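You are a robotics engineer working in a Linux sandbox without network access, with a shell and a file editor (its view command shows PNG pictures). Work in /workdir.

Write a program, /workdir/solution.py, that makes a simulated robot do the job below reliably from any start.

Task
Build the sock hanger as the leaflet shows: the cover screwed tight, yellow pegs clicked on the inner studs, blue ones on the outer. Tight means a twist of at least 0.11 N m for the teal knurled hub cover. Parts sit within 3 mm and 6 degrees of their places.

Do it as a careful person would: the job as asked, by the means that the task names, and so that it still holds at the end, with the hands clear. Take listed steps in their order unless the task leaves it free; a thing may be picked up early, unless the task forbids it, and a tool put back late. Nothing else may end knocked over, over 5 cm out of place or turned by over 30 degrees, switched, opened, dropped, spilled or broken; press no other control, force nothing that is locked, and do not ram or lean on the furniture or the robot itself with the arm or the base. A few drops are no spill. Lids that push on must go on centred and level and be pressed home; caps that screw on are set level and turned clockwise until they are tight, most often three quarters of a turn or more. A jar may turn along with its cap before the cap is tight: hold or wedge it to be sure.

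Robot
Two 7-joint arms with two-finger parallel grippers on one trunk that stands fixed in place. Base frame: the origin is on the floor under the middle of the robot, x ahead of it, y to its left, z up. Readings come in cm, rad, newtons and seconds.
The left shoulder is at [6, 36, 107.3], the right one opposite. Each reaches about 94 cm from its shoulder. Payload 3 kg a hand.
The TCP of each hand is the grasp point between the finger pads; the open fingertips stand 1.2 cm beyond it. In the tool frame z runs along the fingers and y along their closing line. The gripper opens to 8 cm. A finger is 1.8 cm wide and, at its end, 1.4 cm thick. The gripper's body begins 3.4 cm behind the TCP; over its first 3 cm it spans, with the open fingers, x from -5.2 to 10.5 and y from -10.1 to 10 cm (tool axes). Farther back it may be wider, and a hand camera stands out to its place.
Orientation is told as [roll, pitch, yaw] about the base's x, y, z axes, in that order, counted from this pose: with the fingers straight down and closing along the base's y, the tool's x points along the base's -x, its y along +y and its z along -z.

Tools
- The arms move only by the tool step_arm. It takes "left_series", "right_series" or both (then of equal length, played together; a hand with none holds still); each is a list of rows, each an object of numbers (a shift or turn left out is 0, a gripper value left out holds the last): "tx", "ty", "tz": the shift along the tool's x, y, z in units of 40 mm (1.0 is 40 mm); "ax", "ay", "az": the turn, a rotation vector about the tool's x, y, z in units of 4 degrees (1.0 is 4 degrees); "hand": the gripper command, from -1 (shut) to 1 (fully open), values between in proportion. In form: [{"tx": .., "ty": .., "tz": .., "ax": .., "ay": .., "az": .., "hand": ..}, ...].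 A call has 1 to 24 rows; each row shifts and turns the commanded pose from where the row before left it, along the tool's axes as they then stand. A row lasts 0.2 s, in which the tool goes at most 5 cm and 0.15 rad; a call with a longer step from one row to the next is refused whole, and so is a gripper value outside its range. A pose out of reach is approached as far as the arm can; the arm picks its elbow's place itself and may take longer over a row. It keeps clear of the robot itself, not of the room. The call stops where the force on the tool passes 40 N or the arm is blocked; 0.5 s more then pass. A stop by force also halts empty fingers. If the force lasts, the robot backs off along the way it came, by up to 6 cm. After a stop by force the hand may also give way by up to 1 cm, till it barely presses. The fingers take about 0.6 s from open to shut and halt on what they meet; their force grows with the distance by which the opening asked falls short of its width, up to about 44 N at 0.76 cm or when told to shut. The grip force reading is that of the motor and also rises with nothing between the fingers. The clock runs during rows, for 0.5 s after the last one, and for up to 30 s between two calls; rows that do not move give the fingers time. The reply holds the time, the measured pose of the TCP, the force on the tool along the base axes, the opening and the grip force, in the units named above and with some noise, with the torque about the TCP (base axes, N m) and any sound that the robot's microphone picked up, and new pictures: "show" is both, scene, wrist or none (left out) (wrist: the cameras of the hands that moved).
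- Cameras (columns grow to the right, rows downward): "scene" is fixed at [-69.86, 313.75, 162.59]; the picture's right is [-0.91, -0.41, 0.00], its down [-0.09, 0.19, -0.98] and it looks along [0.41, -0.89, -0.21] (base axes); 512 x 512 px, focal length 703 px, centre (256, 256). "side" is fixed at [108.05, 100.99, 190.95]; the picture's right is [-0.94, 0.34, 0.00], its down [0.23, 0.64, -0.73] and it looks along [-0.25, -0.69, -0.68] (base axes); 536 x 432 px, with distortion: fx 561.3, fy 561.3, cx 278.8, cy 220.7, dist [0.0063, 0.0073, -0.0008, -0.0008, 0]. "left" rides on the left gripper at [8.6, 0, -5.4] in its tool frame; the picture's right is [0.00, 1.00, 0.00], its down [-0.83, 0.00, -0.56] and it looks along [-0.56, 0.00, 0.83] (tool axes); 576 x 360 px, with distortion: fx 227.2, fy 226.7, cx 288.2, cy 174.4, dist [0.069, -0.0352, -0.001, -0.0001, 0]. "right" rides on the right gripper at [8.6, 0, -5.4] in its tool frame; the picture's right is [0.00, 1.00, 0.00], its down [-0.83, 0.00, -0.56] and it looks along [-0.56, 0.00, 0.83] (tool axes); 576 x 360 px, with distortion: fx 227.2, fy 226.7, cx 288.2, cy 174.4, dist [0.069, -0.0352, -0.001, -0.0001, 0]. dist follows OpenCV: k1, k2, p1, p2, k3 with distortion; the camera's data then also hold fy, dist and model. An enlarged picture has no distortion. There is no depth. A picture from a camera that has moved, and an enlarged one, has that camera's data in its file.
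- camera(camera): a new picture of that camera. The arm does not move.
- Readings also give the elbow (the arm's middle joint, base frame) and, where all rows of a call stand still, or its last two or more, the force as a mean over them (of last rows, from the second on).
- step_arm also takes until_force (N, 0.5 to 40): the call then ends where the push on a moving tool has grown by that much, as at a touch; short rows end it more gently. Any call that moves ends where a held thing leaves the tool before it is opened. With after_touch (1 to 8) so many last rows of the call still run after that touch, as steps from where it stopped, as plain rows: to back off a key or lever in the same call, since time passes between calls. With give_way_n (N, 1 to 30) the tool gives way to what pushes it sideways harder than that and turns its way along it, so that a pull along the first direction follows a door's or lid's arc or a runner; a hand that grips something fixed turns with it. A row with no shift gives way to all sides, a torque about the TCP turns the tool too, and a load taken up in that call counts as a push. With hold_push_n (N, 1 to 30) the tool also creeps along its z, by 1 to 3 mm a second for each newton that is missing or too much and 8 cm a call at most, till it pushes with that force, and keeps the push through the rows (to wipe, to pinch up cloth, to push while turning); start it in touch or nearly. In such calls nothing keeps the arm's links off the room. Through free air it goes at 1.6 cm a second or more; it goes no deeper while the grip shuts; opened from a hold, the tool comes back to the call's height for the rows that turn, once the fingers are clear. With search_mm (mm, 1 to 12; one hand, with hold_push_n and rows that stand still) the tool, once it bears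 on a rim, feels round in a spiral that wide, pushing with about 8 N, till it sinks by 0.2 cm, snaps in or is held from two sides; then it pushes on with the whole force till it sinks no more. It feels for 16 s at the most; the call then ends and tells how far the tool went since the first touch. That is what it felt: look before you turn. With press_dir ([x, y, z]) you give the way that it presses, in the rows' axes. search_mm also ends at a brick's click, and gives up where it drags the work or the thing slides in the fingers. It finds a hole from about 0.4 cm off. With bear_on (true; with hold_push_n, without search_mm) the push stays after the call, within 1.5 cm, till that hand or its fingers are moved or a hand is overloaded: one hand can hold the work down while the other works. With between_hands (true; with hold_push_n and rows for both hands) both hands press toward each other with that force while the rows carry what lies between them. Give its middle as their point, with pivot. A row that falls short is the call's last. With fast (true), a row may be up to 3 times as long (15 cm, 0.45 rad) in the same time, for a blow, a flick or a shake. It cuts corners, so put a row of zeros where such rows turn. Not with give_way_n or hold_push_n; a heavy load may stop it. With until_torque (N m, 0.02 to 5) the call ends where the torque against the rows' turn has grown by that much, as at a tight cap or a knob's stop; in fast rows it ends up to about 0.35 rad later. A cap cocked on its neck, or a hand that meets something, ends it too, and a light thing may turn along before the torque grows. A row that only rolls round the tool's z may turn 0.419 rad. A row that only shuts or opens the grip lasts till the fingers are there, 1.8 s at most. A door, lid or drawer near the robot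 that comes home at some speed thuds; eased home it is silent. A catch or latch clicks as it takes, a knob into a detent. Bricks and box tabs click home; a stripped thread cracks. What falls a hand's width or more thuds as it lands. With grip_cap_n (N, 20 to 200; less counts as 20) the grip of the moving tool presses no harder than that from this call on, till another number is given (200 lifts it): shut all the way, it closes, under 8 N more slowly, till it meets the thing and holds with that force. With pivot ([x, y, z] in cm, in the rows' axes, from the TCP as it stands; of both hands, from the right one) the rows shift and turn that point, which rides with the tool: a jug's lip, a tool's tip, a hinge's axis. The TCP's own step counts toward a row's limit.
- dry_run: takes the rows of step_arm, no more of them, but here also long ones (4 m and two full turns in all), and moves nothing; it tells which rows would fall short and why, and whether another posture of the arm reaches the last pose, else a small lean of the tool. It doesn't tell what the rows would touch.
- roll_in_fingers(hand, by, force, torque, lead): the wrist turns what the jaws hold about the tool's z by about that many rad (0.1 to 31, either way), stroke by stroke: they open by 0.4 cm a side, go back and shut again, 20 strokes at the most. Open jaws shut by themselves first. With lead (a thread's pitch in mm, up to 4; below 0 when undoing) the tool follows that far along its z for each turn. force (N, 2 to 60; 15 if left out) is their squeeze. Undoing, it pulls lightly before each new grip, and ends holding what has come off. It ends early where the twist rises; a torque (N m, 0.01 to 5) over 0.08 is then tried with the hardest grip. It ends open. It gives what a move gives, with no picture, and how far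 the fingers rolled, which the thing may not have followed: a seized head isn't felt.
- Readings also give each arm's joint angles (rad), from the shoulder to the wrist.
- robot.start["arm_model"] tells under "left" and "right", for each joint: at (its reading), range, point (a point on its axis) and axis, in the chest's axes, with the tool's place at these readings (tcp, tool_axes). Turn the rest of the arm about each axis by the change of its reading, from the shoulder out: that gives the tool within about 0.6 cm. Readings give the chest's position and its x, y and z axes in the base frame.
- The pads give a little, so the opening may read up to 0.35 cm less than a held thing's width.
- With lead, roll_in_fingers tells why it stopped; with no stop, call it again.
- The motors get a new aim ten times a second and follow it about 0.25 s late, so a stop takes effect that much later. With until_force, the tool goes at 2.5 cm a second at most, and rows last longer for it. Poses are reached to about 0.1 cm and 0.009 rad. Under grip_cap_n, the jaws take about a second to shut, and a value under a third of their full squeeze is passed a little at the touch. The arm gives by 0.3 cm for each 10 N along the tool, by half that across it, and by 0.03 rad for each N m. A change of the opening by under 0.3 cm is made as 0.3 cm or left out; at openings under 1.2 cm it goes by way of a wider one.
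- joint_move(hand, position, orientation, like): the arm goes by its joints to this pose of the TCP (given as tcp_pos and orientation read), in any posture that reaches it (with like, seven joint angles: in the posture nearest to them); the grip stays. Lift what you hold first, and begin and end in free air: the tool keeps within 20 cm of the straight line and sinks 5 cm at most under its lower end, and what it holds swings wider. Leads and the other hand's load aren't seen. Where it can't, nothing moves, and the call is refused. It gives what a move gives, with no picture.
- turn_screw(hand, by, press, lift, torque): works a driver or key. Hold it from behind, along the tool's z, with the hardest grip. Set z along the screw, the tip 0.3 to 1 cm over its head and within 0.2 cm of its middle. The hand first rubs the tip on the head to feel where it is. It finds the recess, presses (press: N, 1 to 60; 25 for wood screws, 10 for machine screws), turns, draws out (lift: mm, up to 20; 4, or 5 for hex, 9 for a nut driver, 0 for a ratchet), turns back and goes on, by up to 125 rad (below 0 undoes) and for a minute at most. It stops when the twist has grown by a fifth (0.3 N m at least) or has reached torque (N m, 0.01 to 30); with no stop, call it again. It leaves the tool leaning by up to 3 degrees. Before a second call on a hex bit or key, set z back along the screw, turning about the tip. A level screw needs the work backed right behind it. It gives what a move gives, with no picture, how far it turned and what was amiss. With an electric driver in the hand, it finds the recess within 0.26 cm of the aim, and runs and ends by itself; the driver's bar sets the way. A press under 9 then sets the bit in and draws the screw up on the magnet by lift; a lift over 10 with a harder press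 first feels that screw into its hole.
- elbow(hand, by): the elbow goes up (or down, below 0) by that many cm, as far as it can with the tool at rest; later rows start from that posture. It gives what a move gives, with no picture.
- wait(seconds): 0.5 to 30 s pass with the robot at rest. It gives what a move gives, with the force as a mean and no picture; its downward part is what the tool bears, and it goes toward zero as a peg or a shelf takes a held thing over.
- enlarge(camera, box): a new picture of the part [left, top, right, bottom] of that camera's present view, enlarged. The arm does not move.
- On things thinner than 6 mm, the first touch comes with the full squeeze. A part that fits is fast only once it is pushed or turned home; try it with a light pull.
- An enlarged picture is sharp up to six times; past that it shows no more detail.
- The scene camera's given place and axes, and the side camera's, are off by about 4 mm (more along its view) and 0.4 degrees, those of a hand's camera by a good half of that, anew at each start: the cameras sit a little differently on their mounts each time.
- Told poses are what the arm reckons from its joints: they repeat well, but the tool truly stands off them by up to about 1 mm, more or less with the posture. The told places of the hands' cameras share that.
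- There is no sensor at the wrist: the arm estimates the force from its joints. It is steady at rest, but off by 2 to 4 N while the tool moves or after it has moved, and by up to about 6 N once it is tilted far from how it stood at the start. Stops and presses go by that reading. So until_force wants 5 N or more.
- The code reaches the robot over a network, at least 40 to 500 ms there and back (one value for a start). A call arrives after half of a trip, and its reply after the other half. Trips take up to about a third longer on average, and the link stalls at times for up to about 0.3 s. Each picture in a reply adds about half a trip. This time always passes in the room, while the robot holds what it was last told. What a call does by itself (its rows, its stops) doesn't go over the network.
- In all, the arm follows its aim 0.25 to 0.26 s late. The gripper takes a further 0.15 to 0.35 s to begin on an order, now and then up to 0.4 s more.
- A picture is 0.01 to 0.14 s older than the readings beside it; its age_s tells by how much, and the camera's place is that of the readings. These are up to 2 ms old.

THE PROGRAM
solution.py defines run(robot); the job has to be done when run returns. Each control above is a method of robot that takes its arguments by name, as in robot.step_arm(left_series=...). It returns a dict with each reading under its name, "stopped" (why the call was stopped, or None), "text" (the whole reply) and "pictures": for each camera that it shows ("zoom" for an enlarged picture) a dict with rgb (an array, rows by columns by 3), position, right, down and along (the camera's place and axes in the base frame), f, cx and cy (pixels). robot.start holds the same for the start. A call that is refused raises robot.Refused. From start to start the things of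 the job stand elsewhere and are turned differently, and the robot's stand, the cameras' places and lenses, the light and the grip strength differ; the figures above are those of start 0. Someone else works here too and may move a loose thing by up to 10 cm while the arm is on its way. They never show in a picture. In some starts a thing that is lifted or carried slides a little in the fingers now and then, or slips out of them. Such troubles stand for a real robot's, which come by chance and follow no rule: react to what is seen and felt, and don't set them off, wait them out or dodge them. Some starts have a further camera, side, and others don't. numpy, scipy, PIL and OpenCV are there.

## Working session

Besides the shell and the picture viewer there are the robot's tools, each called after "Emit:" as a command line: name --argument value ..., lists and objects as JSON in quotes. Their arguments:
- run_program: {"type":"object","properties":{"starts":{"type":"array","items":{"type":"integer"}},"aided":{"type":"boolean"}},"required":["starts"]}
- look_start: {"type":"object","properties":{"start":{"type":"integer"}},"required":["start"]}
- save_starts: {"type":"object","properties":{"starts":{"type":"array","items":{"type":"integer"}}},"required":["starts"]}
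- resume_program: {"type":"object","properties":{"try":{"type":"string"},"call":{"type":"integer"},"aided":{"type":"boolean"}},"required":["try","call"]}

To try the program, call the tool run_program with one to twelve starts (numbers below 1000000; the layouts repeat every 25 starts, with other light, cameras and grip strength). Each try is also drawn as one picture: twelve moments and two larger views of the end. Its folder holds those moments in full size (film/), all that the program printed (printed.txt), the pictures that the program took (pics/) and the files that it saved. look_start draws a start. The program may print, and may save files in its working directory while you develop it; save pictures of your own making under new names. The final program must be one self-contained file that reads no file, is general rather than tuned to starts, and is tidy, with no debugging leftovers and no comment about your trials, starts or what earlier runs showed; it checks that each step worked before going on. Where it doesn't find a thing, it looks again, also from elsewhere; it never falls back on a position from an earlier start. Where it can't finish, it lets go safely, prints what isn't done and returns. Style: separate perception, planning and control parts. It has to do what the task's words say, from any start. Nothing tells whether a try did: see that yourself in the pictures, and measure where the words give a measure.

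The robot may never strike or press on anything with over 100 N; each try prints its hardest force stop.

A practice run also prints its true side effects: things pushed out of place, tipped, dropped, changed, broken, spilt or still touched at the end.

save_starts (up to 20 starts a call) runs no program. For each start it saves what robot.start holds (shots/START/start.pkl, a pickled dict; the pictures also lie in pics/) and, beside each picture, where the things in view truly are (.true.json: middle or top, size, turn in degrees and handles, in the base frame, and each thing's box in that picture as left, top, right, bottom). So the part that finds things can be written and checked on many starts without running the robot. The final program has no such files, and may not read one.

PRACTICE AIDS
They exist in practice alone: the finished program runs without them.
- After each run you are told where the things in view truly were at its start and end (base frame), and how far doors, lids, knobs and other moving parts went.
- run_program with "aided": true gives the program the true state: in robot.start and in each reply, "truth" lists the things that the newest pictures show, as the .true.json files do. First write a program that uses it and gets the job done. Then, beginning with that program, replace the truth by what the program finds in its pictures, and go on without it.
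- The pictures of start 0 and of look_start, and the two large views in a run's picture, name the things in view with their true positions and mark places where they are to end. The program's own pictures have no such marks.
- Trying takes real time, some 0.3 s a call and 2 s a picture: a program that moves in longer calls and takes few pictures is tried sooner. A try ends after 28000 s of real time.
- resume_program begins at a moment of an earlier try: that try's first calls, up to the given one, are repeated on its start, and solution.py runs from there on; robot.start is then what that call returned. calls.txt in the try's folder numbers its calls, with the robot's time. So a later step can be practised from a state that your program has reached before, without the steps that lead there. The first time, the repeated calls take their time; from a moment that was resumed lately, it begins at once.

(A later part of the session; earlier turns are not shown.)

```bash
cd /workdir && ls src dev bak && wc -l src/* && cat src/60_job.py
```

```text
bak:
a
b
c
d
e
f
g
h
i
j
k
l
m

dev:
base.py
dbg.py
e1.py
e10.py
e11.py
e12.py
e13.py
e14.py
e2.py
e3.py
e4.py
e5.py
e6.py
e7.py
e8.py
e9.py
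ed.py
fitpeg.py
geo.py
hard.txt
ik.py
layouts.pkl
lib.py
mk.sh
mont.py
off.py
picof.py
r1.py
sk1.py
slip.py
sum.py
sum.sh
t1.py
t10.py
t11.py
t12.py
t13.py
t14.py
t15.py
t16.py
t17.py
t18.py
t19.py
t2.py
t20.py
t21.py
t22.py
t23.py
t24.py
t25.py
t26.py
t27.py
t28.py
t29.py
t3.py
t30.py
t4.py
t5.py
t6.py
t7.py
t8.py
t9.py

src:
00_head.py
10_geometry.py
20_shapes_core.py
25_parts.py
30_view.py
35_fit.py
40_survey.py
42_bench.py
45_plan.py
50_control.py
55_handling.py
60_job.py
    17 src/00_head.py
    82 src/10_geometry.py
   131 src/20_shapes_core.py
   147 src/25_parts.py
    93 src/30_view.py
   127 src/35_fit.py
   360 src/40_survey.py
   159 src/42_bench.py
   518 src/45_plan.py
   189 src/50_control.py
   313 src/55_handling.py
   384 src/60_job.py
  2520 total
# ============================================================================
# The job
# ============================================================================


class Assembly(Handler):
    """The steps of the leaflet, each checked before the next one begins."""

    # So many steps, and so many mishaps among them, may pass without a further part being fitted.
    PATIENCE, MOST_SETBACKS = 45, 15
    # Where to aim beside the seen place of a pin or stud, one try after the other.
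    MISSES = ((0, 0, 0), (0, 0, 0), (0.15, 0, 0), (-0.15, 0, 0), (0, 0.15, 0), (0, -0.15, 0))
    # Strokes on the cover, as (angle, press, twist at which to stop). Long ones run it down till it is just short of
    # its seat and the firm one tightens it. The proving one must then drag the hub round on the table, which under
    # that press takes about twice the twist that is asked for.
    LONG, FIRM, PROVING = (5.1, 12.0, 0.7), (1.2, 24.0, 0.24), (0.3, 18.0, 0.7)
    RUN_DOWN = 2 * math.pi * THREAD_TURNS - 0.5
    # By what angle a peg may be off: when it is fitted, and at the last check.
    PEG_LIMITS = np.radians([2.5, 3.5])
    # By what angle an arm may be off: at first, and when straightening does no better.
    SKEW_LIMITS = np.radians([1.0, 1.4, 2.5])

    def __init__(self, robot):
        super().__init__(robot)
        self.informed = self.sited = self.tight = self.inspected = False
        self.turned, self.anchor, self.idle = 0.0, None, 0
        self.remedies = [self.shove, self.make_room]

    def advance(self):
        """Does the next thing that is to be done."""
        bench = self.bench
        uncalibrated = [hand for hand in self.rig.hands if not hand.calibrated]
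        if not self.informed:
            self.recover()
        elif uncalibrated:
            self.calibrate(uncalibrated[-1])
            self.informed = len(uncalibrated) > 1
        elif bench.hunches:
            self.examine(bench.hunches[0])
        elif not any(map(self.set_aside, bench.strays())):
            self.build()

    def build(self):
        """Does the next bit of the leaflet."""
        bench = self.bench
        colours = list(filter(bench.vacant, STUDS))
        if not self.sited or not self.workable():
            self.site_hub()
        elif bench.vacant("arm"):
            self.fit_arm()
        elif bench.vacant("cover"):
            self.fit_cover()
        elif self.turned < self.RUN_DOWN:
            self.run_down()
        elif not self.tight:
            self.tighten()
        elif colours:
            self.fit_peg(colours[0])
        else:
            self.inspect()

    def work(self):
        """Goes on till the hanger is built or nothing helps any more."""
        most = 0
        while self.undone() and self.idle < self.PATIENCE and self.setbacks < self.MOST_SETBACKS:
            try:
                self.advance()
            except (Mishap, ValueError, cv2.error) as mishap:
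                print(f"Looking the table over again: {mishap}.")
                self.informed, self.setbacks = False, self.setbacks + 1
                for hand in self.rig.hands:
                    hand.misgivings[hand.last_grip] += 1.5
            done, self.idle = len(self.bench.filled) + self.tight, self.idle + 1
            if done > most:
                most, self.idle, self.setbacks = done, 0, 0
                for hand in self.rig.hands:
                    hand.misgivings.clear()

    def recover(self):
        """Frees the hands and finds out how everything lies."""
        for hand in self.rig.hands:
            if hand.load:
                self.unload(hand)
        self.take_stock()
        self.informed = True

    def finish(self):
        """Lets go of anything that is still held and takes the hands away."""
        for hand in sorted(self.rig.hands, key=lambda hand: abs(hand.position[1]), reverse=True):
            with contextlib.suppress(Mishap):
                if hand.load:
                    self.set_down(hand)
                self.park(hand)

    def undone(self):
        names = {"arm": "arms", "cover": "cover", "yellow": "yellow pegs", "blue": "blue pegs"}
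        counts = {name: len(self.bench.vacant(kind)) for kind, name in names.items()}
        items = [f"{name} ({count} not fitted)" for name, count in counts.items() if count]
        return items + ["tightening the cover"] * (not self.tight) + ["the last check"] * (not self.inspected)

    # Getting at parts

    def take_part(self, kind):
        """Takes the loose part that is easiest to fit; returns the plan, or None if none can go straight home."""
        bench, hand = self.bench, self.fitter(kind)
        if not bench.supply(kind):
            raise Mishap(f"no {kind} part is to be seen")
        return self.take(lambda: cheapest(plan_fitting(bench, hand, thing) for thing in bench.supply(kind)))

    def fetch(self, things):
        """Lays one of these things at a better place, or else frees one, trying the remedies by turns."""
        if any(map(self.set_aside, things)):
            return
        self.remedies.reverse()
        if not any(remedy(thing) for remedy in self.remedies for thing in things):
            raise Mishap("a part cannot be taken where it lies")

    def make_room(self, thing, depth=2):
        """Moves what keeps the hands from a part, or else what is in the way of that; tells whether there was a way."""
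        bench = self.bench
        others = hindrances(bench, self.rig.hands, thing)
        loose = [other for other in others if other is not bench.hub]
        if any(map(self.set_aside, loose)) or depth and any(self.make_room(other, depth - 1) for other in loose):
            return True
        if bench.hub not in others or not self.carry_hanger(plan_shelters(bench, thing)):
            return False
        self.sited = False
        if thing in bench.loose:
            self.set_aside(thing)
        return True

    def check_seat(self, thing, view):
        """The pose of a part as the picture shows it, which has to be in its place; a peg may be turned on its stud."""
        def fit_from(yaw):
            return sighting.fit(thing.shape, thing.pose @ flat_frame(0, 0, 0, yaw), view, np.eye(4), blockers)

        sighting, blockers = SEATED[thing.kind], self.bench.blockers(thing)
        fit = fit_from(0)
        if thing.kind in STUDS and fit.support < 0.8:
            fit = max(map(fit_from, np.radians(np.arange(-75, 91, 15))), key=lambda fit: fit.support)
        distance, angle = gap(thing.pose, fit.pose)
        off = max(distance / 3, math.hypot(*fit.pose[:2, 2]) if thing.kind in STUDS else angle)
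        if fit.support < sighting.least or off > (0.25 if thing.kind in STUDS else 0.1):
            raise Mishap(f"the {thing.kind} part does not sit in its place")
        return fit.pose

    # Step 1: the hub

    def workable(self):
        """Whether the hands can do the rest of the work with the hub where it is."""
        bench, left, right = self.bench, self.rig.left.reach, self.rig.right.reach
        return site_cost(bench, left, right, bench.hub.pose, standing_room(bench)) < math.inf

    def site_hub(self):
        """Puts the hub where both hands can work on it."""
        bench = self.bench
        site = plan_site(bench, self.rig.left.reach, self.rig.right.reach)
        if site is None:
            raise Mishap("there is no room for the hanger")
        bench.site, things = site, obstacles(bench, site)
        self.sited = not things and self.carry_hanger([(site, 0.0, None)])
        if not self.sited:
            self.fetch(things or bench.crowd())

    # Step 2: the arms

    def fit_arm(self):
        bench, hub = self.bench, self.bench.hub
        plan = self.take_part("arm")
        if plan is None:
            self.fetch(bench.crowd() or sorted(bench.supply("arm"), key=lambda arm: arm.middle[0]))
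            return
        hand, spoke = plan.hand, plan.spoke
        self.travel(hand, hand.tool_for(shifted(bench.seat("arm", spoke), z=1.35)))
        for miss in self.MISSES:
            self.locate(hub, hand.close_up(hub.corners, 0), self.locate_load(hand))
            if inverse(hand.load.held)[0, 3] < HUB_RADIUS - PIN_CIRCLE + FINGER_HALF + 0.05:
                raise Mishap("the arm is held too near its hole")
            if self.drop_on_pin(hand, bench.seat("arm", spoke) @ frame(miss)):
                break
        else:
            raise Mishap("the arm does not go onto its pin")
        self.let_go(hand, 4)
        arm = Thing("arm", bench.seat("arm", spoke))
        view = hand.close_up(np.vstack([hub.corners, arm.corners]), 0)
        self.locate(hub, view, placed([arm]))
        self.check_seat(Thing("arm", bench.seat("arm", spoke)), view)
        bench.filled.add(("arm", spoke))

    def drop_on_pin(self, hand, seat):
        """Lowers the held arm onto its pin; if it stays on top, lifts it again and says so."""
        hand.settle(shifted(seat, z=1.1))
        start = hand.load_pose[2, 3] - seat[2, 3]
        hand.nudge(z=0.55 - start, step=1)
        self.check_grip(hand)
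        if hand.load_pose[2, 3] - seat[2, 3] > 0.76:
            hand.nudge(z=0.8, step=1)
            return False
        hand.nudge(z=-0.52, step=0.3)
        return True

    # Step 3: the cover

    def wound_back(self, hand, height, angle):
        """The tool's pose over the hub, with the wrist wound back for a clockwise turn by that angle."""
        point = self.bench.hub.pose[:3, 3] + (height + KNOB_HOLD) * UP
        return tool_pose(point, hand.reach.middle_yaw(point) + max(angle / 2, 1.5))

    def fit_cover(self):
        bench, hub = self.bench, self.bench.hub
        plan = self.take_part("cover")
        if plan is None:
            self.fetch(bench.supply("cover"))
            return
        hand = plan.hand
        tool = self.wound_back(hand, 5.3, self.LONG[0])
        self.travel(hand, shifted(tool, *(5 * heading(tool_angles(tool)[0]))))
        self.locate(hub, hand.close_up(hub.corners, 0), self.locate_load(hand))
        top = flat_frame(*hub.pose[:3, 3] + (POST_TOP + 0.3) * UP, yaw_of(hand.load_pose))
        hand.move(hand.tool_for(shifted(top, z=1)))
        hand.settle(top)
        hand.nudge(z=THREAD_START - 0.15 - (hand.load_pose[2, 3] - hub.pose[2, 3]), step=0.4)
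        self.check_grip(hand)
        if hand.load_pose[2, 3] - hub.pose[2, 3] > THREAD_START + 0.35:
            hand.nudge(z=2)
            raise Mishap("the cover does not go onto the post")
        bench.filled.add(("cover", 0))
        self.turned, self.tight = 0.0, False
        self.run_down()

    def turn_cover(self, *strokes):
        """Turns the cover in one grip while pressing down, which holds the hub fast on the table."""
        hand = self.fitter("cover")
        if not hand.load:
            self.travel(hand, self.wound_back(hand, THREAD_START + 2.2, strokes[0][0]), knob_grip(0).opening)
            cover = self.locate_cover(hand.close_up(self.bench.hub.corners, 0.5))
            self.close_on(hand, cover, knob_grip(tool_angles(hand.pose)[0]))
            # Were the hub left to creep, the loose arms would trail behind it.
            hand.nudge(*np.clip(self.anchor - cover.pose[:2, 3], -0.3, 0.3))
        for stroke in strokes:
            hand.screw(*stroke)
        self.check_grip(hand)
        self.let_go(hand, 1.2)

    def run_down(self):
        if not self.turned:
            self.anchor = self.bench.hub.pose[:2, 3]
        angle = min(self.LONG[0], self.RUN_DOWN + 0.01 - self.turned)
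        self.turn_cover((angle, *self.LONG[1:]))
        self.turned += angle

    def tighten(self):
        """Turns the cover on; it is tight once the hub is seen to have turned along."""
        bench = self.bench
        if bench.crowd():
            self.fetch(bench.crowd())
            return
        self.overview()
        for _ in range(16):
            before = yaw_of(bench.hub.pose)
            self.turn_cover(self.FIRM, self.PROVING)
            self.overview()
            self.tight = wrap(before - yaw_of(bench.hub.pose)) > self.PROVING[0] / 2
            if self.tight:
                return
        raise Mishap("the cover does not get tight")

    # Steps 4 and 5: the pegs

    def fit_peg(self, colour):
        bench, hand = self.bench, self.fitter(colour)
        plan = self.take_part(colour)
        if plan is None:
            pose = plan_turn(bench, hand, colour)
            if pose is None or not self.carry_hanger([(pose, 0.0, None)]):
                self.fetch(bench.crowd() or bench.supply(colour))
            return
        arm = Thing("arm", bench.seat("arm", plan.spoke))
        on_arm, under_arm = inverse(arm.pose) @ plan.goal, inverse(arm.pose) @ bench.hub.pose
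        self.travel(hand, hand.tool_for(shifted(plan.goal, z=2.2)))
        for miss in self.MISSES:
            around = apply(arm.pose @ on_arm, box(-3.5, 3.5, -1, 1, -ARM_SIDE, 0))
            self.locate(arm, hand.close_up(around), self.locate_load(hand))
            bench.hub.pose = arm.pose @ under_arm
            if self.snap_on(hand, arm.pose @ on_arm @ frame(miss)):
                break
        else:
            raise Mishap("the peg does not click onto its stud")
        self.let_go(hand)
        self.set_upright(plan, Thing(colour, arm.pose @ on_arm))

    def set_upright(self, plan, peg):
        """Checks a peg that has clicked; if it leans or is turned on its stud, takes it again and rights it."""
        hand = plan.hand
        for _ in range(3):
            seen = self.check_seat(peg, hand.close_up(peg.corners, 1.0))
            self.bench.filled.add((peg.kind, plan.spoke))
            if gap(peg.pose, seen)[1] < self.PEG_LIMITS[0]:
                return
            self.close_on(hand, Thing(peg.kind, seen), plan.grip)
            hand.move(hand.tool_for(frame(seen[:3, 3], peg.pose[:3, :3])), step=0.5)
            self.let_go(hand)

    def snap_on(self, hand, seat):
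        """Presses the held peg onto its stud till it clicks; if it does not, lifts it again and says so."""
        def height():
            return hand.load_pose[2, 3] - seat[2, 3]

        hand.settle(shifted(seat, z=1.2))
        aim, clicks = height(), self.rig.clicks
        for depth in np.arange(-0.35, -1.4, -0.15):
            hand.nudge(z=depth - aim, step=0.25)
            aim = depth
            if self.rig.clicks > clicks or hand.push > 26:
                break
        hand.nudge(z=height() - aim)
        self.check_grip(hand)
        if self.rig.clicks == clicks:
            hand.move(hand.tool_for(shifted(seat, z=2.2)), step=1)
            return False
        # A peg that went home just as the press ended has lifted its arm off the table.
        if height() > 0.4:
            hand.nudge(z=-height())
        return True

    # The last check

    def inspect(self):
        """Looks the hanger over: what is askew is straightened, what is out of place counts as not fitted."""
        bench = self.bench
        self.overview()
        spokes = bench.askew(self.SKEW_LIMITS[len(self.SKEW_LIMITS) * self.idle // self.PATIENCE])
        plan = cheapest(plan_straightening(bench, self.rig.hands, spoke) for spoke in spokes)
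        if plan:
            self.straighten(plan)
        elif spokes:
            self.turn_sideways(spokes)
        elif all(map(self.check_pegs, sorted(range(SPOKES), key=lambda spoke: bench.seat("arm", spoke)[1, 3]))):
            self.take_stock()
            self.inspected = not any(map(bench.vacant, FIT_GRIPS))

    def turn_sideways(self, spokes):
        if not self.carry_hanger(plan_sideways(self.bench, spokes)):
            raise Mishap("the hanger cannot be turned")

    def check_pegs(self, spoke):
        """Looks at the pegs of a spoke close up and sees to one that is out of true; tells whether both were true."""
        pegs = [Thing(colour, self.bench.seat(colour, spoke)) for colour in STUDS]
        middle = np.mean([peg.middle for peg in pegs], axis=0)
        hand = min(self.rig.hands, key=lambda hand: math.dist(hand.reach.shoulder, middle))
        self.face(hand, middle, 0.8, 0.0, 18, FULL_OPENING)
        for peg in pegs:
            seen = self.check_seat(peg, hand.close_up(peg.corners, 1.0))
            if gap(peg.pose, seen)[1] > self.PEG_LIMITS[1]:
                plan = plan_truing(self.bench, self.rig.hands, Thing(peg.kind, seen), spoke)
                if plan:
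                    self.travel(plan.hand, shifted(plan.grip.at_start(plan.thing), z=self.HOVER), plan.grip.opening)
                    self.set_upright(plan, peg)
                else:
                    self.turn_sideways([spoke])
                return False
        return True

    def straighten(self, plan):
        """Guides an arm to the middle of its channel by its outer peg while the other hand holds the hub."""
        hand, peg, grip = plan.hand, plan.thing, plan.grip
        helper = next(other for other in self.rig.hands if other is not hand)
        with self.hub_held(helper, yaw_of(peg.pose)):
            self.travel(hand, shifted(grip.at_start(peg), z=self.HOVER), grip.opening)
            seen = self.check_seat(peg, hand.close_up(peg.corners, 1.0))
            tool = grip.at_goal(shifted(plan.goal, *(seen - peg.pose)[:3, 3]))
            if hand.move(shifted(tool, z=self.HOVER), tool, step=1.5, until_force=11):
                hand.open(0)
                hand.open(grip.opening)
            hand.move(shifted(hand.pose, z=self.HOVER), step=2)


def run(robot):
    job = Assembly(robot)
    try:
        job.work()
    finally:
        job.finish()
        print(f"Not done: {', '.join(job.undone())}." if job.undone() else "The sock hanger is built.")
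```

```bash
cd /workdir && cat src/55_handling.py
```

```text
class Sighting:
    """How a kind of part is looked for close up: how far off it may be, and what counts as seen."""

    def __init__(self, spans, sigma, least):
        self.spans, self.sigma, self.least = spans, sigma, least

    def fit(self, shape, pose, view, basis, blockers=()):
        start = search_pose(shape, pose, [view], self.spans, 0.11, blockers, basis)
        fits = [fit_pose(shape, start, [view], self.sigma, blockers=blockers, basis=basis)]
        if fits[0].support < 0.8:
            fits.append(fit_pose(shape, pose, [view], self.sigma, blockers=blockers, basis=basis))
        return max(fits, key=lambda fit: fit.support)


# A resting part may be off along the table; a held one slides between the pads and tips about their line;
# a fitted peg may lean on its stud.
RESTING = {
    "hub": Sighting((0.9, 0.9, 0, 0, 0, 0.1), (1, 1, 0.25, 0, 0, 0.2), 0.55),
    "arm": Sighting((0.7, 0.7, 0, 0, 0, 0.08), (2, 2, 0.05, 0, 0, 0.3), 0.62),
    "cover": Sighting((0.9, 0.9, 0, 0, 0, 0), ROUND, 0.55),
    **dict.fromkeys(STUDS, Sighting((0.7, 0.7, 0, 0, 0, 0.1), (1, 1, 0.05, 0.01, 0.01, 0.2), 0.5)),
}
HELD = Sighting((0.55, 0, 0.33, 0, 0.2, 0), (0.3, 0.1, 0.12, 0.01, 0.08, 0.015), 0.45)
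SEATED = {
    "arm": Sighting((0, 0, 0, 0, 0, 0), (0.3, 0.3, 0.3, 0.02, 0.05, 0.05), 0.45),
    **dict.fromkeys(STUDS, Sighting((0.3, 0.3, 0, 0.16, 0, 0), (0.3, 0.3, 0.2, 0.08, 0.05, 0.1), 0.55)),
}


class Handler:
    """Looking at things, taking them and putting them down."""

    # Camera places over the table as (x, y to the hand's own side); the later rounds look from elsewhere.
    SURVEY_ROUNDS = (((82, 21), (65, 21)), ((80, 42), (70, 42), (70, 4)), ((80, 10), (74, 30), (62, 8)))
    SURVEY_HEIGHT, HOVER, HOLD_DOWN = 108.0, 5.5, 24.0

    def __init__(self, robot):
        self.rig, self.bench = Rig(robot), Bench()
        self.setbacks = 0

    def fitter(self, kind):
        return self.rig.left if kind == "arm" else self.rig.right

    # Getting about

    def travel(self, hand, goal, opening=None):
        """Goes to a pose over whatever stands in the way, by way of the parking place if the posture needs it."""
        bench, carried = self.bench, hand.load and hand.load.thing
        points = gripper_cloud(round(max(hand.width, opening or 0) + 0.1, 1))
        if carried:
            own = hanger_points(bench, np.eye(4)) if carried is bench.hub else carried.shape.cloud
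            points = np.vstack([points, apply(hand.load.held, own)])
        terrain = Terrain(bench, bench.things(carried), 1.2)
        self.make_way(hand)
        if hand.twisted and not carried:
            self.park(hand)
        for _ in range(2):
            route = plan_route(hand.reach, hand.pose, goal, points, terrain)
            arrived = hand.move(*route, step=3.5 if carried else 4.5, opening=opening)
            if carried:
                self.check_grip(hand)
            if arrived:
                return
            if self.rig.reading["stopped"] or carried is bench.hub:
                break
            self.park(hand)
        raise Mishap(f"the {hand.side} hand did not get to where it was sent")

    def rise(self, hand, level):
        if hand.position[2] < level:
            hand.move(shifted(hand.pose, z=level - hand.position[2]), step=3)

    def park(self, hand):
        place = np.array([58.0, 64.0 * hand.reach.sign, self.SURVEY_HEIGHT - 6])
        pose = tool_pose(place, hand.reach.middle_yaw(place) - 0.6 * hand.reach.sign)
        if np.linalg.norm(hand.position - place) > 3:
            self.rise(hand, place[2] - 8)
            hand.move(pose)
        if abs(hand.read("joint angles")[2]) > 0.5 or np.linalg.norm(hand.position - place) > 3:
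            hand.untwist(pose)

    def make_way(self, hand):
        for other in self.rig.hands:
            if other is not hand and not other.pressing:
                self.park(other)

    def face(self, hand, point, turn, lean, distance, opening):
        """Aims the camera at a point, the wrist so far from its middle, and a little otherwise after each setback."""
        yaw = hand.reach.middle_yaw(point) + turn * hand.reach.sign + (0.0, 0.15, -0.3, 0.3, -0.15)[self.setbacks % 5]
        pose = shifted(vantage(point, yaw, lean, distance), *heading(yaw))
        self.travel(hand, plan_view(self.bench, hand.reach, pose, opening), opening)

    # Looking

    def survey_views(self, places):
        views = []
        for hand in sorted(self.rig.hands, key=lambda hand: abs(hand.position[1])):
            self.make_way(hand)
            self.rise(hand, self.SURVEY_HEIGHT - 14)
            for x, y in places:
                place = np.array([x, y * hand.reach.sign, self.SURVEY_HEIGHT])
                hand.move(vantage(place, math.pi, 0.6, 0), opening=FULL_OPENING)
                views.append(hand.picture())
        return views

    def take_stock(self):
        """Finds the hub and the parts still to be fitted; from more places while some are missing or mishaps recur."""
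        bench, views, untouched = self.bench, [], not any(hand.last_grip for hand in self.rig.hands)
        for count, places in enumerate(self.SURVEY_ROUNDS, 1):
            views += self.survey_views(places)
            enough = count >= min(self.setbacks, len(self.SURVEY_ROUNDS))
            if enough and bench.read(Survey(views, bench.table), untouched):
                return
        if bench.hub is None:
            raise Mishap("the hub is not to be seen")

    def examine(self, hunch):
        """Looks at a glimpsed part from three sides to find out how it lies."""
        bench, spot = self.bench, np.append(hunch.middle[:2], self.bench.table)
        if bench.missing(hunch.kind):
            fitter = self.fitter(hunch.kind)
            hand = min(self.rig.hands, key=lambda hand: math.dist(hand.reach.shoulder, spot) - 6 * (hand is fitter))
            half, views = 8 if hunch.kind == "arm" else 6, []
            for turn in (1.9, 0.0, -1.9):
                self.face(hand, spot + UP, turn, 0.15, 22, FULL_OPENING)
                views.append(hand.close_up(spot + box(-half, half, -half, half, 1, 1), 0))
            known = [thing for thing in bench.things() if thing not in bench.hunches]
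            fit = Scan(views, hunch, known, bench.table).fit()
            if fit.support > 0.55 and fit.count > 150:
                bench.admit(Thing(hunch.kind, fit.pose))
        bench.hunches.remove(hunch)

    def overview(self):
        """Finds how the covered hanger is turned and how its arms lie."""
        bench, hand = self.bench, self.rig.right
        self.travel(hand, hand.reach.drawn_in(vantage(bench.hub.pose[:3, 3], math.pi, 0.6, 27)), FULL_OPENING)
        view = hand.close_up(apply(bench.hub.pose, ring(STAR_RADIUS, 1)), 0.5)
        self.locate_cover(view)
        if not bench.read_hanger(view):
            raise Mishap("the hanger does not look as it should")

    def locate(self, thing, view, blockers=()):
        """Corrects the pose of a resting thing from a close picture."""
        if thing is self.bench.hub and not self.bench.vacant("cover"):
            self.locate_cover(view)
            return
        sighting, basis = RESTING[thing.kind], inverse(thing.pose) @ frame(thing.middle)
        fit = sighting.fit(thing.shape, thing.pose, view, basis, self.bench.blockers(thing) + list(blockers))
        if fit.support < sighting.least:
            self.bench.forget(thing)
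            self.bench.doubts.append(thing.middle)
            raise Mishap(f"the {thing.kind} part is not where it was")
        thing.pose = fit.pose

    def locate_cover(self, view):
        cover = self.bench.read_cover(view)
        if cover is None:
            self.bench.filled.discard(("cover", 0))
            raise Mishap("the cover is not where it was")
        return cover

    def locate_load(self, hand):
        """Corrects the pose of the load in the jaws; returns it as something that hides what lies behind."""
        load = hand.load
        points = apply(load.held, load.thing.shape.corners)
        view = hand.close_up(apply(hand.pose, points[points[:, 0] > -4]), 0.7)
        fit = HELD.fit(load.thing.shape, view.tool @ load.held, view, inverse(load.held))
        if fit.support < HELD.least:
            raise Mishap(f"the {load.thing.kind} part has shifted in the jaws")
        load.held = inverse(view.tool) @ fit.pose
        return [(load.thing.shape, fit.pose)]

    def calibrate(self, hand):
        """Finds how the camera sits on its mount, from pictures of the hub from four sides."""
        hub = self.bench.hub
        views, poses = [], []
        for turn, lean in ((1.9, 0.0), (0.5, -0.25), (-0.9, 0.0), (-2.1, 0.45)):
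            self.face(hand, hub.pose[:3, 3] + UP, turn, lean, 16, 5.0)
            views.append(hand.close_up(hub.corners, 0.9))
            self.locate(hub, views[-1])
            poses.append(hub.pose)
        mount, hub.pose = fit_mount(HUB, poses, views, hand.mount)
        if rate_pose(HUB, hub.pose, views, self.bench.blockers(hub)).support < 0.65:
            raise Mishap("the pictures of the hub do not agree")
        if any(other.calibrated for other in self.rig.hands):
            hand.bias = hand.bias + (0, 0, self.bench.table - hub.pose[2, 3])
            hub.pose = shifted(hub.pose, z=self.bench.table - hub.pose[2, 3])
        self.bench.table, hand.mount, hand.calibrated = hub.pose[2, 3], mount, True

    # Taking and putting down

    def check_grip(self, hand):
        if not hand.holding:
            raise Mishap(f"the {hand.load.thing.kind} part is not in the jaws")

    def approach(self, plan):
        """Goes over the thing and looks at it close up; tells whether the plan still holds."""
        hand, thing, grip = plan.hand, plan.thing, plan.grip
        hand.last_grip, before = grip, thing.pose
        self.travel(hand, shifted(grip.at_start(thing), z=self.HOVER), grip.opening)
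        self.locate(thing, hand.close_up(thing.corners, 0.9))
        distance, angle = gap(before, thing.pose)
        return distance < 0.9 and angle < 0.12 and hand.reach.slack(grip.at_start(thing)) > 0.4

    def take(self, planner):
        """Grips a thing as planned, planning anew if it lies otherwise than thought; returns the plan, or None."""
        for plan in itertools.islice(iter(planner, None), 4):
            if self.approach(plan):
                self.close_on(plan.hand, plan.thing, plan.grip)
                return plan
        return None

    def close_on(self, hand, thing, grip):
        target = grip.at_start(thing)
        self.bench.forget(thing)
        if not hand.move(shifted(target, z=2.5), target, step=1.5, until_force=11):
            raise Mishap(f"the fingers met something over the {thing.kind} part")
        error = target[:3, 3] - hand.position
        if np.linalg.norm(error) > 0.16:
            hand.nudge(*(0.8 * error))
        hand.open(0)
        hand.load = Load(thing, inverse(hand.pose) @ thing.squared, grip)
        self.check_grip(hand)

    def let_go(self, hand, lift=3.5):
        opening = min(max(hand.load.grip.opening, hand.width + 1.0), FULL_OPENING)
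        hand.load = None
        hand.open(opening)
        hand.move(shifted(hand.pose, z=lift), step=2)

    def put_down(self, hand, goal):
        """Puts the load down at a pose and looks whether it has stayed there."""
        thing, tool = hand.load.thing, hand.tool_for(goal @ hand.load.grip.release)
        self.travel(hand, shifted(tool, z=0.8))
        hand.lower(shifted(tool, z=-0.03))
        thing.pose = goal
        if thing is not self.bench.hub:
            self.bench.loose.append(thing)
        self.let_go(hand, self.HOVER)
        self.locate(thing, hand.close_up(thing.corners, 0.9))

    def set_down(self, hand):
        """Lowers whatever is in the jaws till it bears on something, and lets go."""
        if hand.width > 0.2:
            hand.lower(shifted(hand.pose, z=min(self.bench.table + 1.5 - hand.position[2], 0)))
        self.let_go(hand)

    def unload(self, hand):
        """Lays a loose part in a sound grip aside; anything else is let go where it is."""
        thing, grip = hand.load.thing, hand.load.grip
        try:
            if hand.holding and thing is not self.bench.hub and self.bench.missing(thing.kind):
                hand.move(shifted(hand.pose, z=4), step=2)
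                thing.pose = hand.pose @ inverse(grip.pose)
                plan = plan_aside(self.bench, [hand], self.fitter(thing.kind), thing, [grip])
                if plan:
                    self.put_down(hand, plan.goal)
        finally:
            if hand.load:
                self.set_down(hand)

    def transfer(self, planner):
        """Takes a thing and puts it down as planned; tells whether there was a way."""
        plan = self.take(planner)
        if plan:
            self.put_down(plan.hand, plan.goal)
        return plan is not None

    def set_aside(self, thing):
        """Lays a loose thing where it is out of the way and within easy reach; tells whether there was a way."""
        fitter, grips = self.fitter(thing.kind), CARRY_GRIPS[thing.kind]
        return self.transfer(lambda: plan_aside(self.bench, self.rig.hands, fitter, thing, grips))

    def carry_hanger(self, goals):
        """Brings the hanger to one of the goals and tells whether there was a way; what leant on it is in doubt."""
        bench = self.bench
        leaning = [thing for thing in bench.crowd() if bench.astray(thing)]
        if not self.transfer(lambda: plan_carrying(bench, self.rig.hands, goals)):
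            return False
        for thing in leaning:
            bench.doubt(thing)
        return True

    def shove(self, thing):
        """Pushes a stray arm or peg a little way with the shut fingers; tells whether there was a way."""
        plan = self.bench.astray(thing) and plan_shove(self.bench, self.rig.hands, thing)
        if not plan:
            return False
        hand, start, end = plan
        self.travel(hand, shifted(start, z=self.HOVER), 0.0)
        self.locate(thing, hand.close_up(thing.corners, 0.9))
        hand.move(start, end, step=0.8, until_force=8)
        hand.move(shifted(hand.pose, z=self.HOVER), step=2)
        thing.pose = shifted(thing.pose, *(end - start)[:3, 3] / 2)
        self.bench.doubt(thing)
        return True

    @contextlib.contextmanager
    def hub_held(self, hand, yaw):
        """Keeps the hanger still, the shut fingers pressing on the cover's knob."""
        self.travel(hand, tool_pose(self.bench.hub.pose[:3, 3] + 6.5 * UP, yaw), knob_grip(yaw).opening)
        cover = self.locate_cover(hand.close_up(self.bench.hub.corners, 0.5))
        hand.open(0)
        hand.lower(tool_pose(cover.pose[:3, 3] + (COVER_TOP + FINGERTIP) * UP, yaw))
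        give, hand.pressing = hand.press(self.HOLD_DOWN, bear_on=True), True
        try:
            yield
        finally:
            hand.pressing = False
            hand.ease_off(give)
            hand.move(shifted(hand.pose, z=4), step=1)
```

```bash
cd /workdir && cat src/50_control.py && cat dev/e14.py && cat dev/ed.py && cat dev/mk.sh dev/sum.sh
```

```text
# ============================================================================
# Control
# ============================================================================

FULL_OPENING = 8.0


class Mishap(Exception):
    """A step did not go as planned; the table has to be looked over again."""


class Load:
    """A thing in the jaws, with its pose in the tool's frame."""

    def __init__(self, thing, held, grip):
        self.thing, self.held, self.grip = thing, held, grip


class Hand:
    """One arm with its gripper and camera; `misgivings` make the grips dearer that have lately ended in a mishap."""

    # How far (cm) the tool gives way outward for each newton with which it presses down.
    GIVE = 0.013

    def __init__(self, rig, side):
        self.rig, self.side = rig, side
        start = rig.reading
        self.reach = Reach(np.array(start["chest position"]) + start["arm_model"][side]["point"][0])
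        self.lens = start["pictures"][side]
        self.mount, self.calibrated = np.zeros(6), False
        self.bias, self.offset, self.skew = np.zeros(3), np.zeros(3), np.eye(3)
        self.load = self.last_grip = None
        self.pressing = False
        self.misgivings = collections.Counter()

    def read(self, name):
        return self.rig.reading[f"{self.side}_{name}"]

    @property
    def position(self):
        return self.read("tcp_pos") + self.offset + self.bias

    @property
    def pose(self):
        """The tool's pose as read, brought in line with the camera's place in the last picture."""
        turn = Rotation.from_euler("xyz", self.read("orientation")).as_matrix()
        return frame(self.position, self.skew @ turn @ FINGERS_DOWN)

    @property
    def width(self):
        return self.read("grip_width")

    @property
    def push(self):
        """The force with which the tool presses down."""
        return self.read("force")[2]

    @property
    def twisted(self):
        """Whether the upper arm has rolled so far that the shoulder's joints may run out of range."""
        return abs(self.read("joint angles")[2]) > 1.0

    @property
    def holding(self):
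        return abs(self.width - self.load.grip.width) < self.load.grip.play

    @property
    def load_pose(self):
        return self.pose @ self.load.held

    def tool_for(self, pose):
        """The tool's pose that puts the load at this pose."""
        return pose @ inverse(self.load.held)

    def step(self, rows, **options):
        """Plays rows; tells whether nothing stopped them and none fell short."""
        reply = self.rig.call("step_arm", **{f"{self.side}_series": rows}, **options)
        return not reply["stopped"] and "out of reach" not in reply["text"]

    def move(self, *goals, step=4.5, opening=None, **options):
        """Goes through the poses by `step` cm a row, halting at each; tells whether nothing stopped it."""
        poses = [self.pose]
        for goal in goals:
            poses += self.reach.path(poses[-1], goal, step) + [goal]
        poses.pop()
        for first in range(1, len(poses), 24):
            rows, last = [], poses[first - 1]
            for pose in poses[first:first + 24]:
                change = inverse(last) @ pose
                values = np.concatenate([change[:3, 3] / 4, np.degrees(rotvec(change[:3, :3])) / 4])
                rows.append(dict(zip(("tx", "ty", "tz", "ax", "ay", "az"), map(float, values))))
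                if opening is not None:
                    rows[-1]["hand"] = 2 * opening / FULL_OPENING - 1
                last = pose
            if not self.step(rows, **options):
                return False
        return True

    def shift_rows(self, shift, count):
        shift = self.pose[:3, :3].T @ shift / (4 * count)
        return [dict(zip(("tx", "ty", "tz"), map(float, shift)))] * count

    def nudge(self, x=0.0, y=0.0, z=0.0, step=0.5):
        """Shifts the commanded pose along the base axes, whatever the tool bears on."""
        count = min(max(1, math.ceil(math.hypot(x, y, z) / step)), 23)
        return self.step(self.shift_rows((x, y, z), count) + [{}])

    def lower(self, pose):
        """Goes gently down to a pose, or till the load bears on something."""
        if not self.move(pose, step=0.4, until_force=9):
            self.nudge(z=max(self.push - 2, 0) / 30)

    def settle(self, pose):
        """Brings the load to a pose as closely as the arm can."""
        if not self.move(self.tool_for(pose), step=1.5):
            raise Mishap(f"the {self.load.thing.kind} part cannot be brought to its place")
        for _ in range(4):
            error = pose[:3, 3] - self.load_pose[:3, 3]
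            if math.hypot(*error[:2]) < 0.055 and abs(error[2]) < 0.08:
                break
            self.nudge(*(0.7 * error))

    def press(self, push, **options):
        """Presses on what lies under the tool without sliding over it; returns how far the arm gives way outward."""
        give = self.GIVE * push * heading(self.reach.bearing(self.position))
        self.step(self.shift_rows((*-give, 0), 2) + [{}] * 2, hold_push_n=push, **options)
        return give

    def ease_off(self, give):
        """Ends a press, again without sliding."""
        self.nudge(*give, max(self.push - 2, 0) / 20)

    def screw(self, angle, push, torque):
        """Turns the tool clockwise about its axis while pressing down, at most till the twist has grown by `torque`."""
        give, count = self.press(push), min(math.ceil(abs(angle) / 0.05), 24)
        if self.step([{"az": math.degrees(angle) / (4 * count)}] * count, hold_push_n=push, until_torque=torque):
            self.ease_off(give)

    def untwist(self, pose):
        """Goes to a pose in free air by the joints, in the posture with the elbow straight up."""
        out = pose[:2, 3] - self.reach.shoulder[:2]
        like = [-self.reach.sign * math.atan2(out[1], out[0]), 0.2, 0.0, 2.0, 0.0, 1.0, -1.0]
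        self.rig.call("joint_move", hand=self.side, position=pose[:3, 3].tolist(),
                      orientation=[0.0, 0.0, tool_angles(pose)[0]], like=like)

    def open(self, opening):
        self.step([{"hand": 2 * opening / FULL_OPENING - 1}])

    def view_of(self, picture):
        view = View(dict(picture, position=picture["position"] + self.bias), self.mount)
        view.tool = view.told @ inverse(CAMERA_IN_TOOL)
        view.blockers = [(Shape(screens=gripper_pieces(self.width)), view.tool)]
        self.offset = self.offset + view.tool[:3, 3] - self.position
        self.skew = rotation(rotvec(view.tool[:3, :3] @ self.pose[:3, :3].T @ self.skew))
        return view

    def picture(self):
        return self.view_of(self.rig.call("camera", camera=self.side)["pictures"][self.side])

    def close_up(self, points, border=0.5):
        """An enlarged picture that holds these points."""
        camera = self.pose @ CAMERA_IN_TOOL
        wide = View(dict(self.lens, position=camera[:3, 3], right=camera[:3, 0], down=camera[:3, 1],
                         along=camera[:3, 2]), self.mount)
        pixels = np.clip(wide.project(points), 0, wide.size)
        half = np.ptp(pixels, axis=0) / 2 + border * wide.scale(np.mean(points, axis=0))
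        half = wide.size / 2 * np.clip((2 * half / wide.size).max(), 1 / 6, 1)
        middle = np.clip((pixels.min(0) + pixels.max(0)) / 2, half, wide.size - half)
        corners = [int(v) for v in np.concatenate([middle - half, middle + half]).round()]
        return self.view_of(self.rig.call("enlarge", camera=self.side, box=corners)["pictures"]["zoom"])


class Rig:
    """The robot with its latest readings, and the number of clicks that it has heard."""

    def __init__(self, robot):
        self.robot, self.reading, self.clicks = robot, dict(robot.start), 0
        self.left, self.right = self.hands = Hand(self, "left"), Hand(self, "right")

    def call(self, name, **arguments):
        try:
            reply = getattr(self.robot, name)(**arguments)
        except self.robot.Refused as refusal:
            raise Mishap(f"the robot refused a call: {refusal}") from None
        self.reading.update(reply)
        self.clicks += any(line.startswith("heard") and "snap" in line for line in reply["text"].splitlines())
        return reply



# ---- practice-only: mis-aimed presses and twisted pegs ----
import random as _r2
_g=_r2.Random(); _E={'seed':False,'tw':0,'in':False}
_snap=Assembly.snap_on
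def _bad_snap(self,hand,seat):
    if not _E['seed']: _E['seed']=True; _g.seed(int(hand.lens['rgb'].sum())+1)
    if _g.random()<0.45:
        a,r=_g.uniform(0,6.28),_g.uniform(0.15,0.36); seat=shifted(seat,r*math.cos(a),r*math.sin(a)); log('  MISAIM',_S['n'],round(r,2))
    c=self.rig.clicks; ok=_snap(self,hand,seat); log('  SNAP',_S['n'],ok,self.rig.clicks-c,round(hand.load_pose[2,3]-seat[2,3],2)); return ok
Assembly.snap_on=_bad_snap
_fitpeg=Assembly.fit_peg
def _fit_peg(self,colour):
    _E['in']=True
    try: return _fitpeg(self,colour)
    finally: _E['in']=False
Assembly.fit_peg=_fit_peg
_up=Assembly.set_upright
def _twisting(self,plan,peg):
    _up(self,plan,peg)
    hand=plan.hand
    if _E['in'] and _E['tw']<3 and _g.random()<0.3 and abs(tool_angles(plan.grip.pose)[1])<0.17:
        a=math.radians(_g.choice([5,8,12,25,45,70,88]))*(-1 if hand.reach.wrist_turn(hand.pose)>0 else 1)
        _E['tw']+=1; log('  TWIST',_S['n'],peg.kind,plan.spoke,round(math.degrees(a)))
        self.close_on(hand,peg,plan.grip)
        hand.move(hand.tool_for(peg.pose@flat_frame(0,0,0,a)),step=1)
        self.let_go(hand)
Assembly.set_upright=_twisting
def sub(p,a,b,n=1):
    s=open(p).read(); assert a in s,(p,a); open(p,'w').write(s.replace(a,b,n))
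def between(p,a,b,new):
    s=open(p).read(); i=s.index(a); j=s.index(b,i); open(p,'w').write(s[:i]+new+s[j:])
G,B,P,C,H,J=['/workdir/src/'+f for f in ('25_parts.py','42_bench.py','45_plan.py','50_control.py','55_handling.py','60_job.py')]
#!/bin/bash
# mk.sh experiment.py : build solution.py from src + dbg + experiment
cd /workdir; cat src/*.py dev/dbg.py "$@" > solution.py; python3 -m py_compile solution.py
#!/bin/bash
# sum.sh NNN : one line per start of a dev run
for s in /workdir/runs/$1_*; do echo $(basename $s) $(grep -c DROP $s/log.txt) drops $(grep -c '^> straighten' $s/log.txt) straighten $(grep -c '^> carry_hanger' $s/log.txt) carries $(grep '!!' $s/log.txt | tail -1) $(grep HANGER $s/log.txt | tail -1 | grep -o 'skews \[[^]]*\]'); done
cat /workdir/runs/$1_*/log.txt | grep '^!!' | sed 's/^!! [0-9]* [^ ]* //' | sort | uniq -c | sort -rn
```

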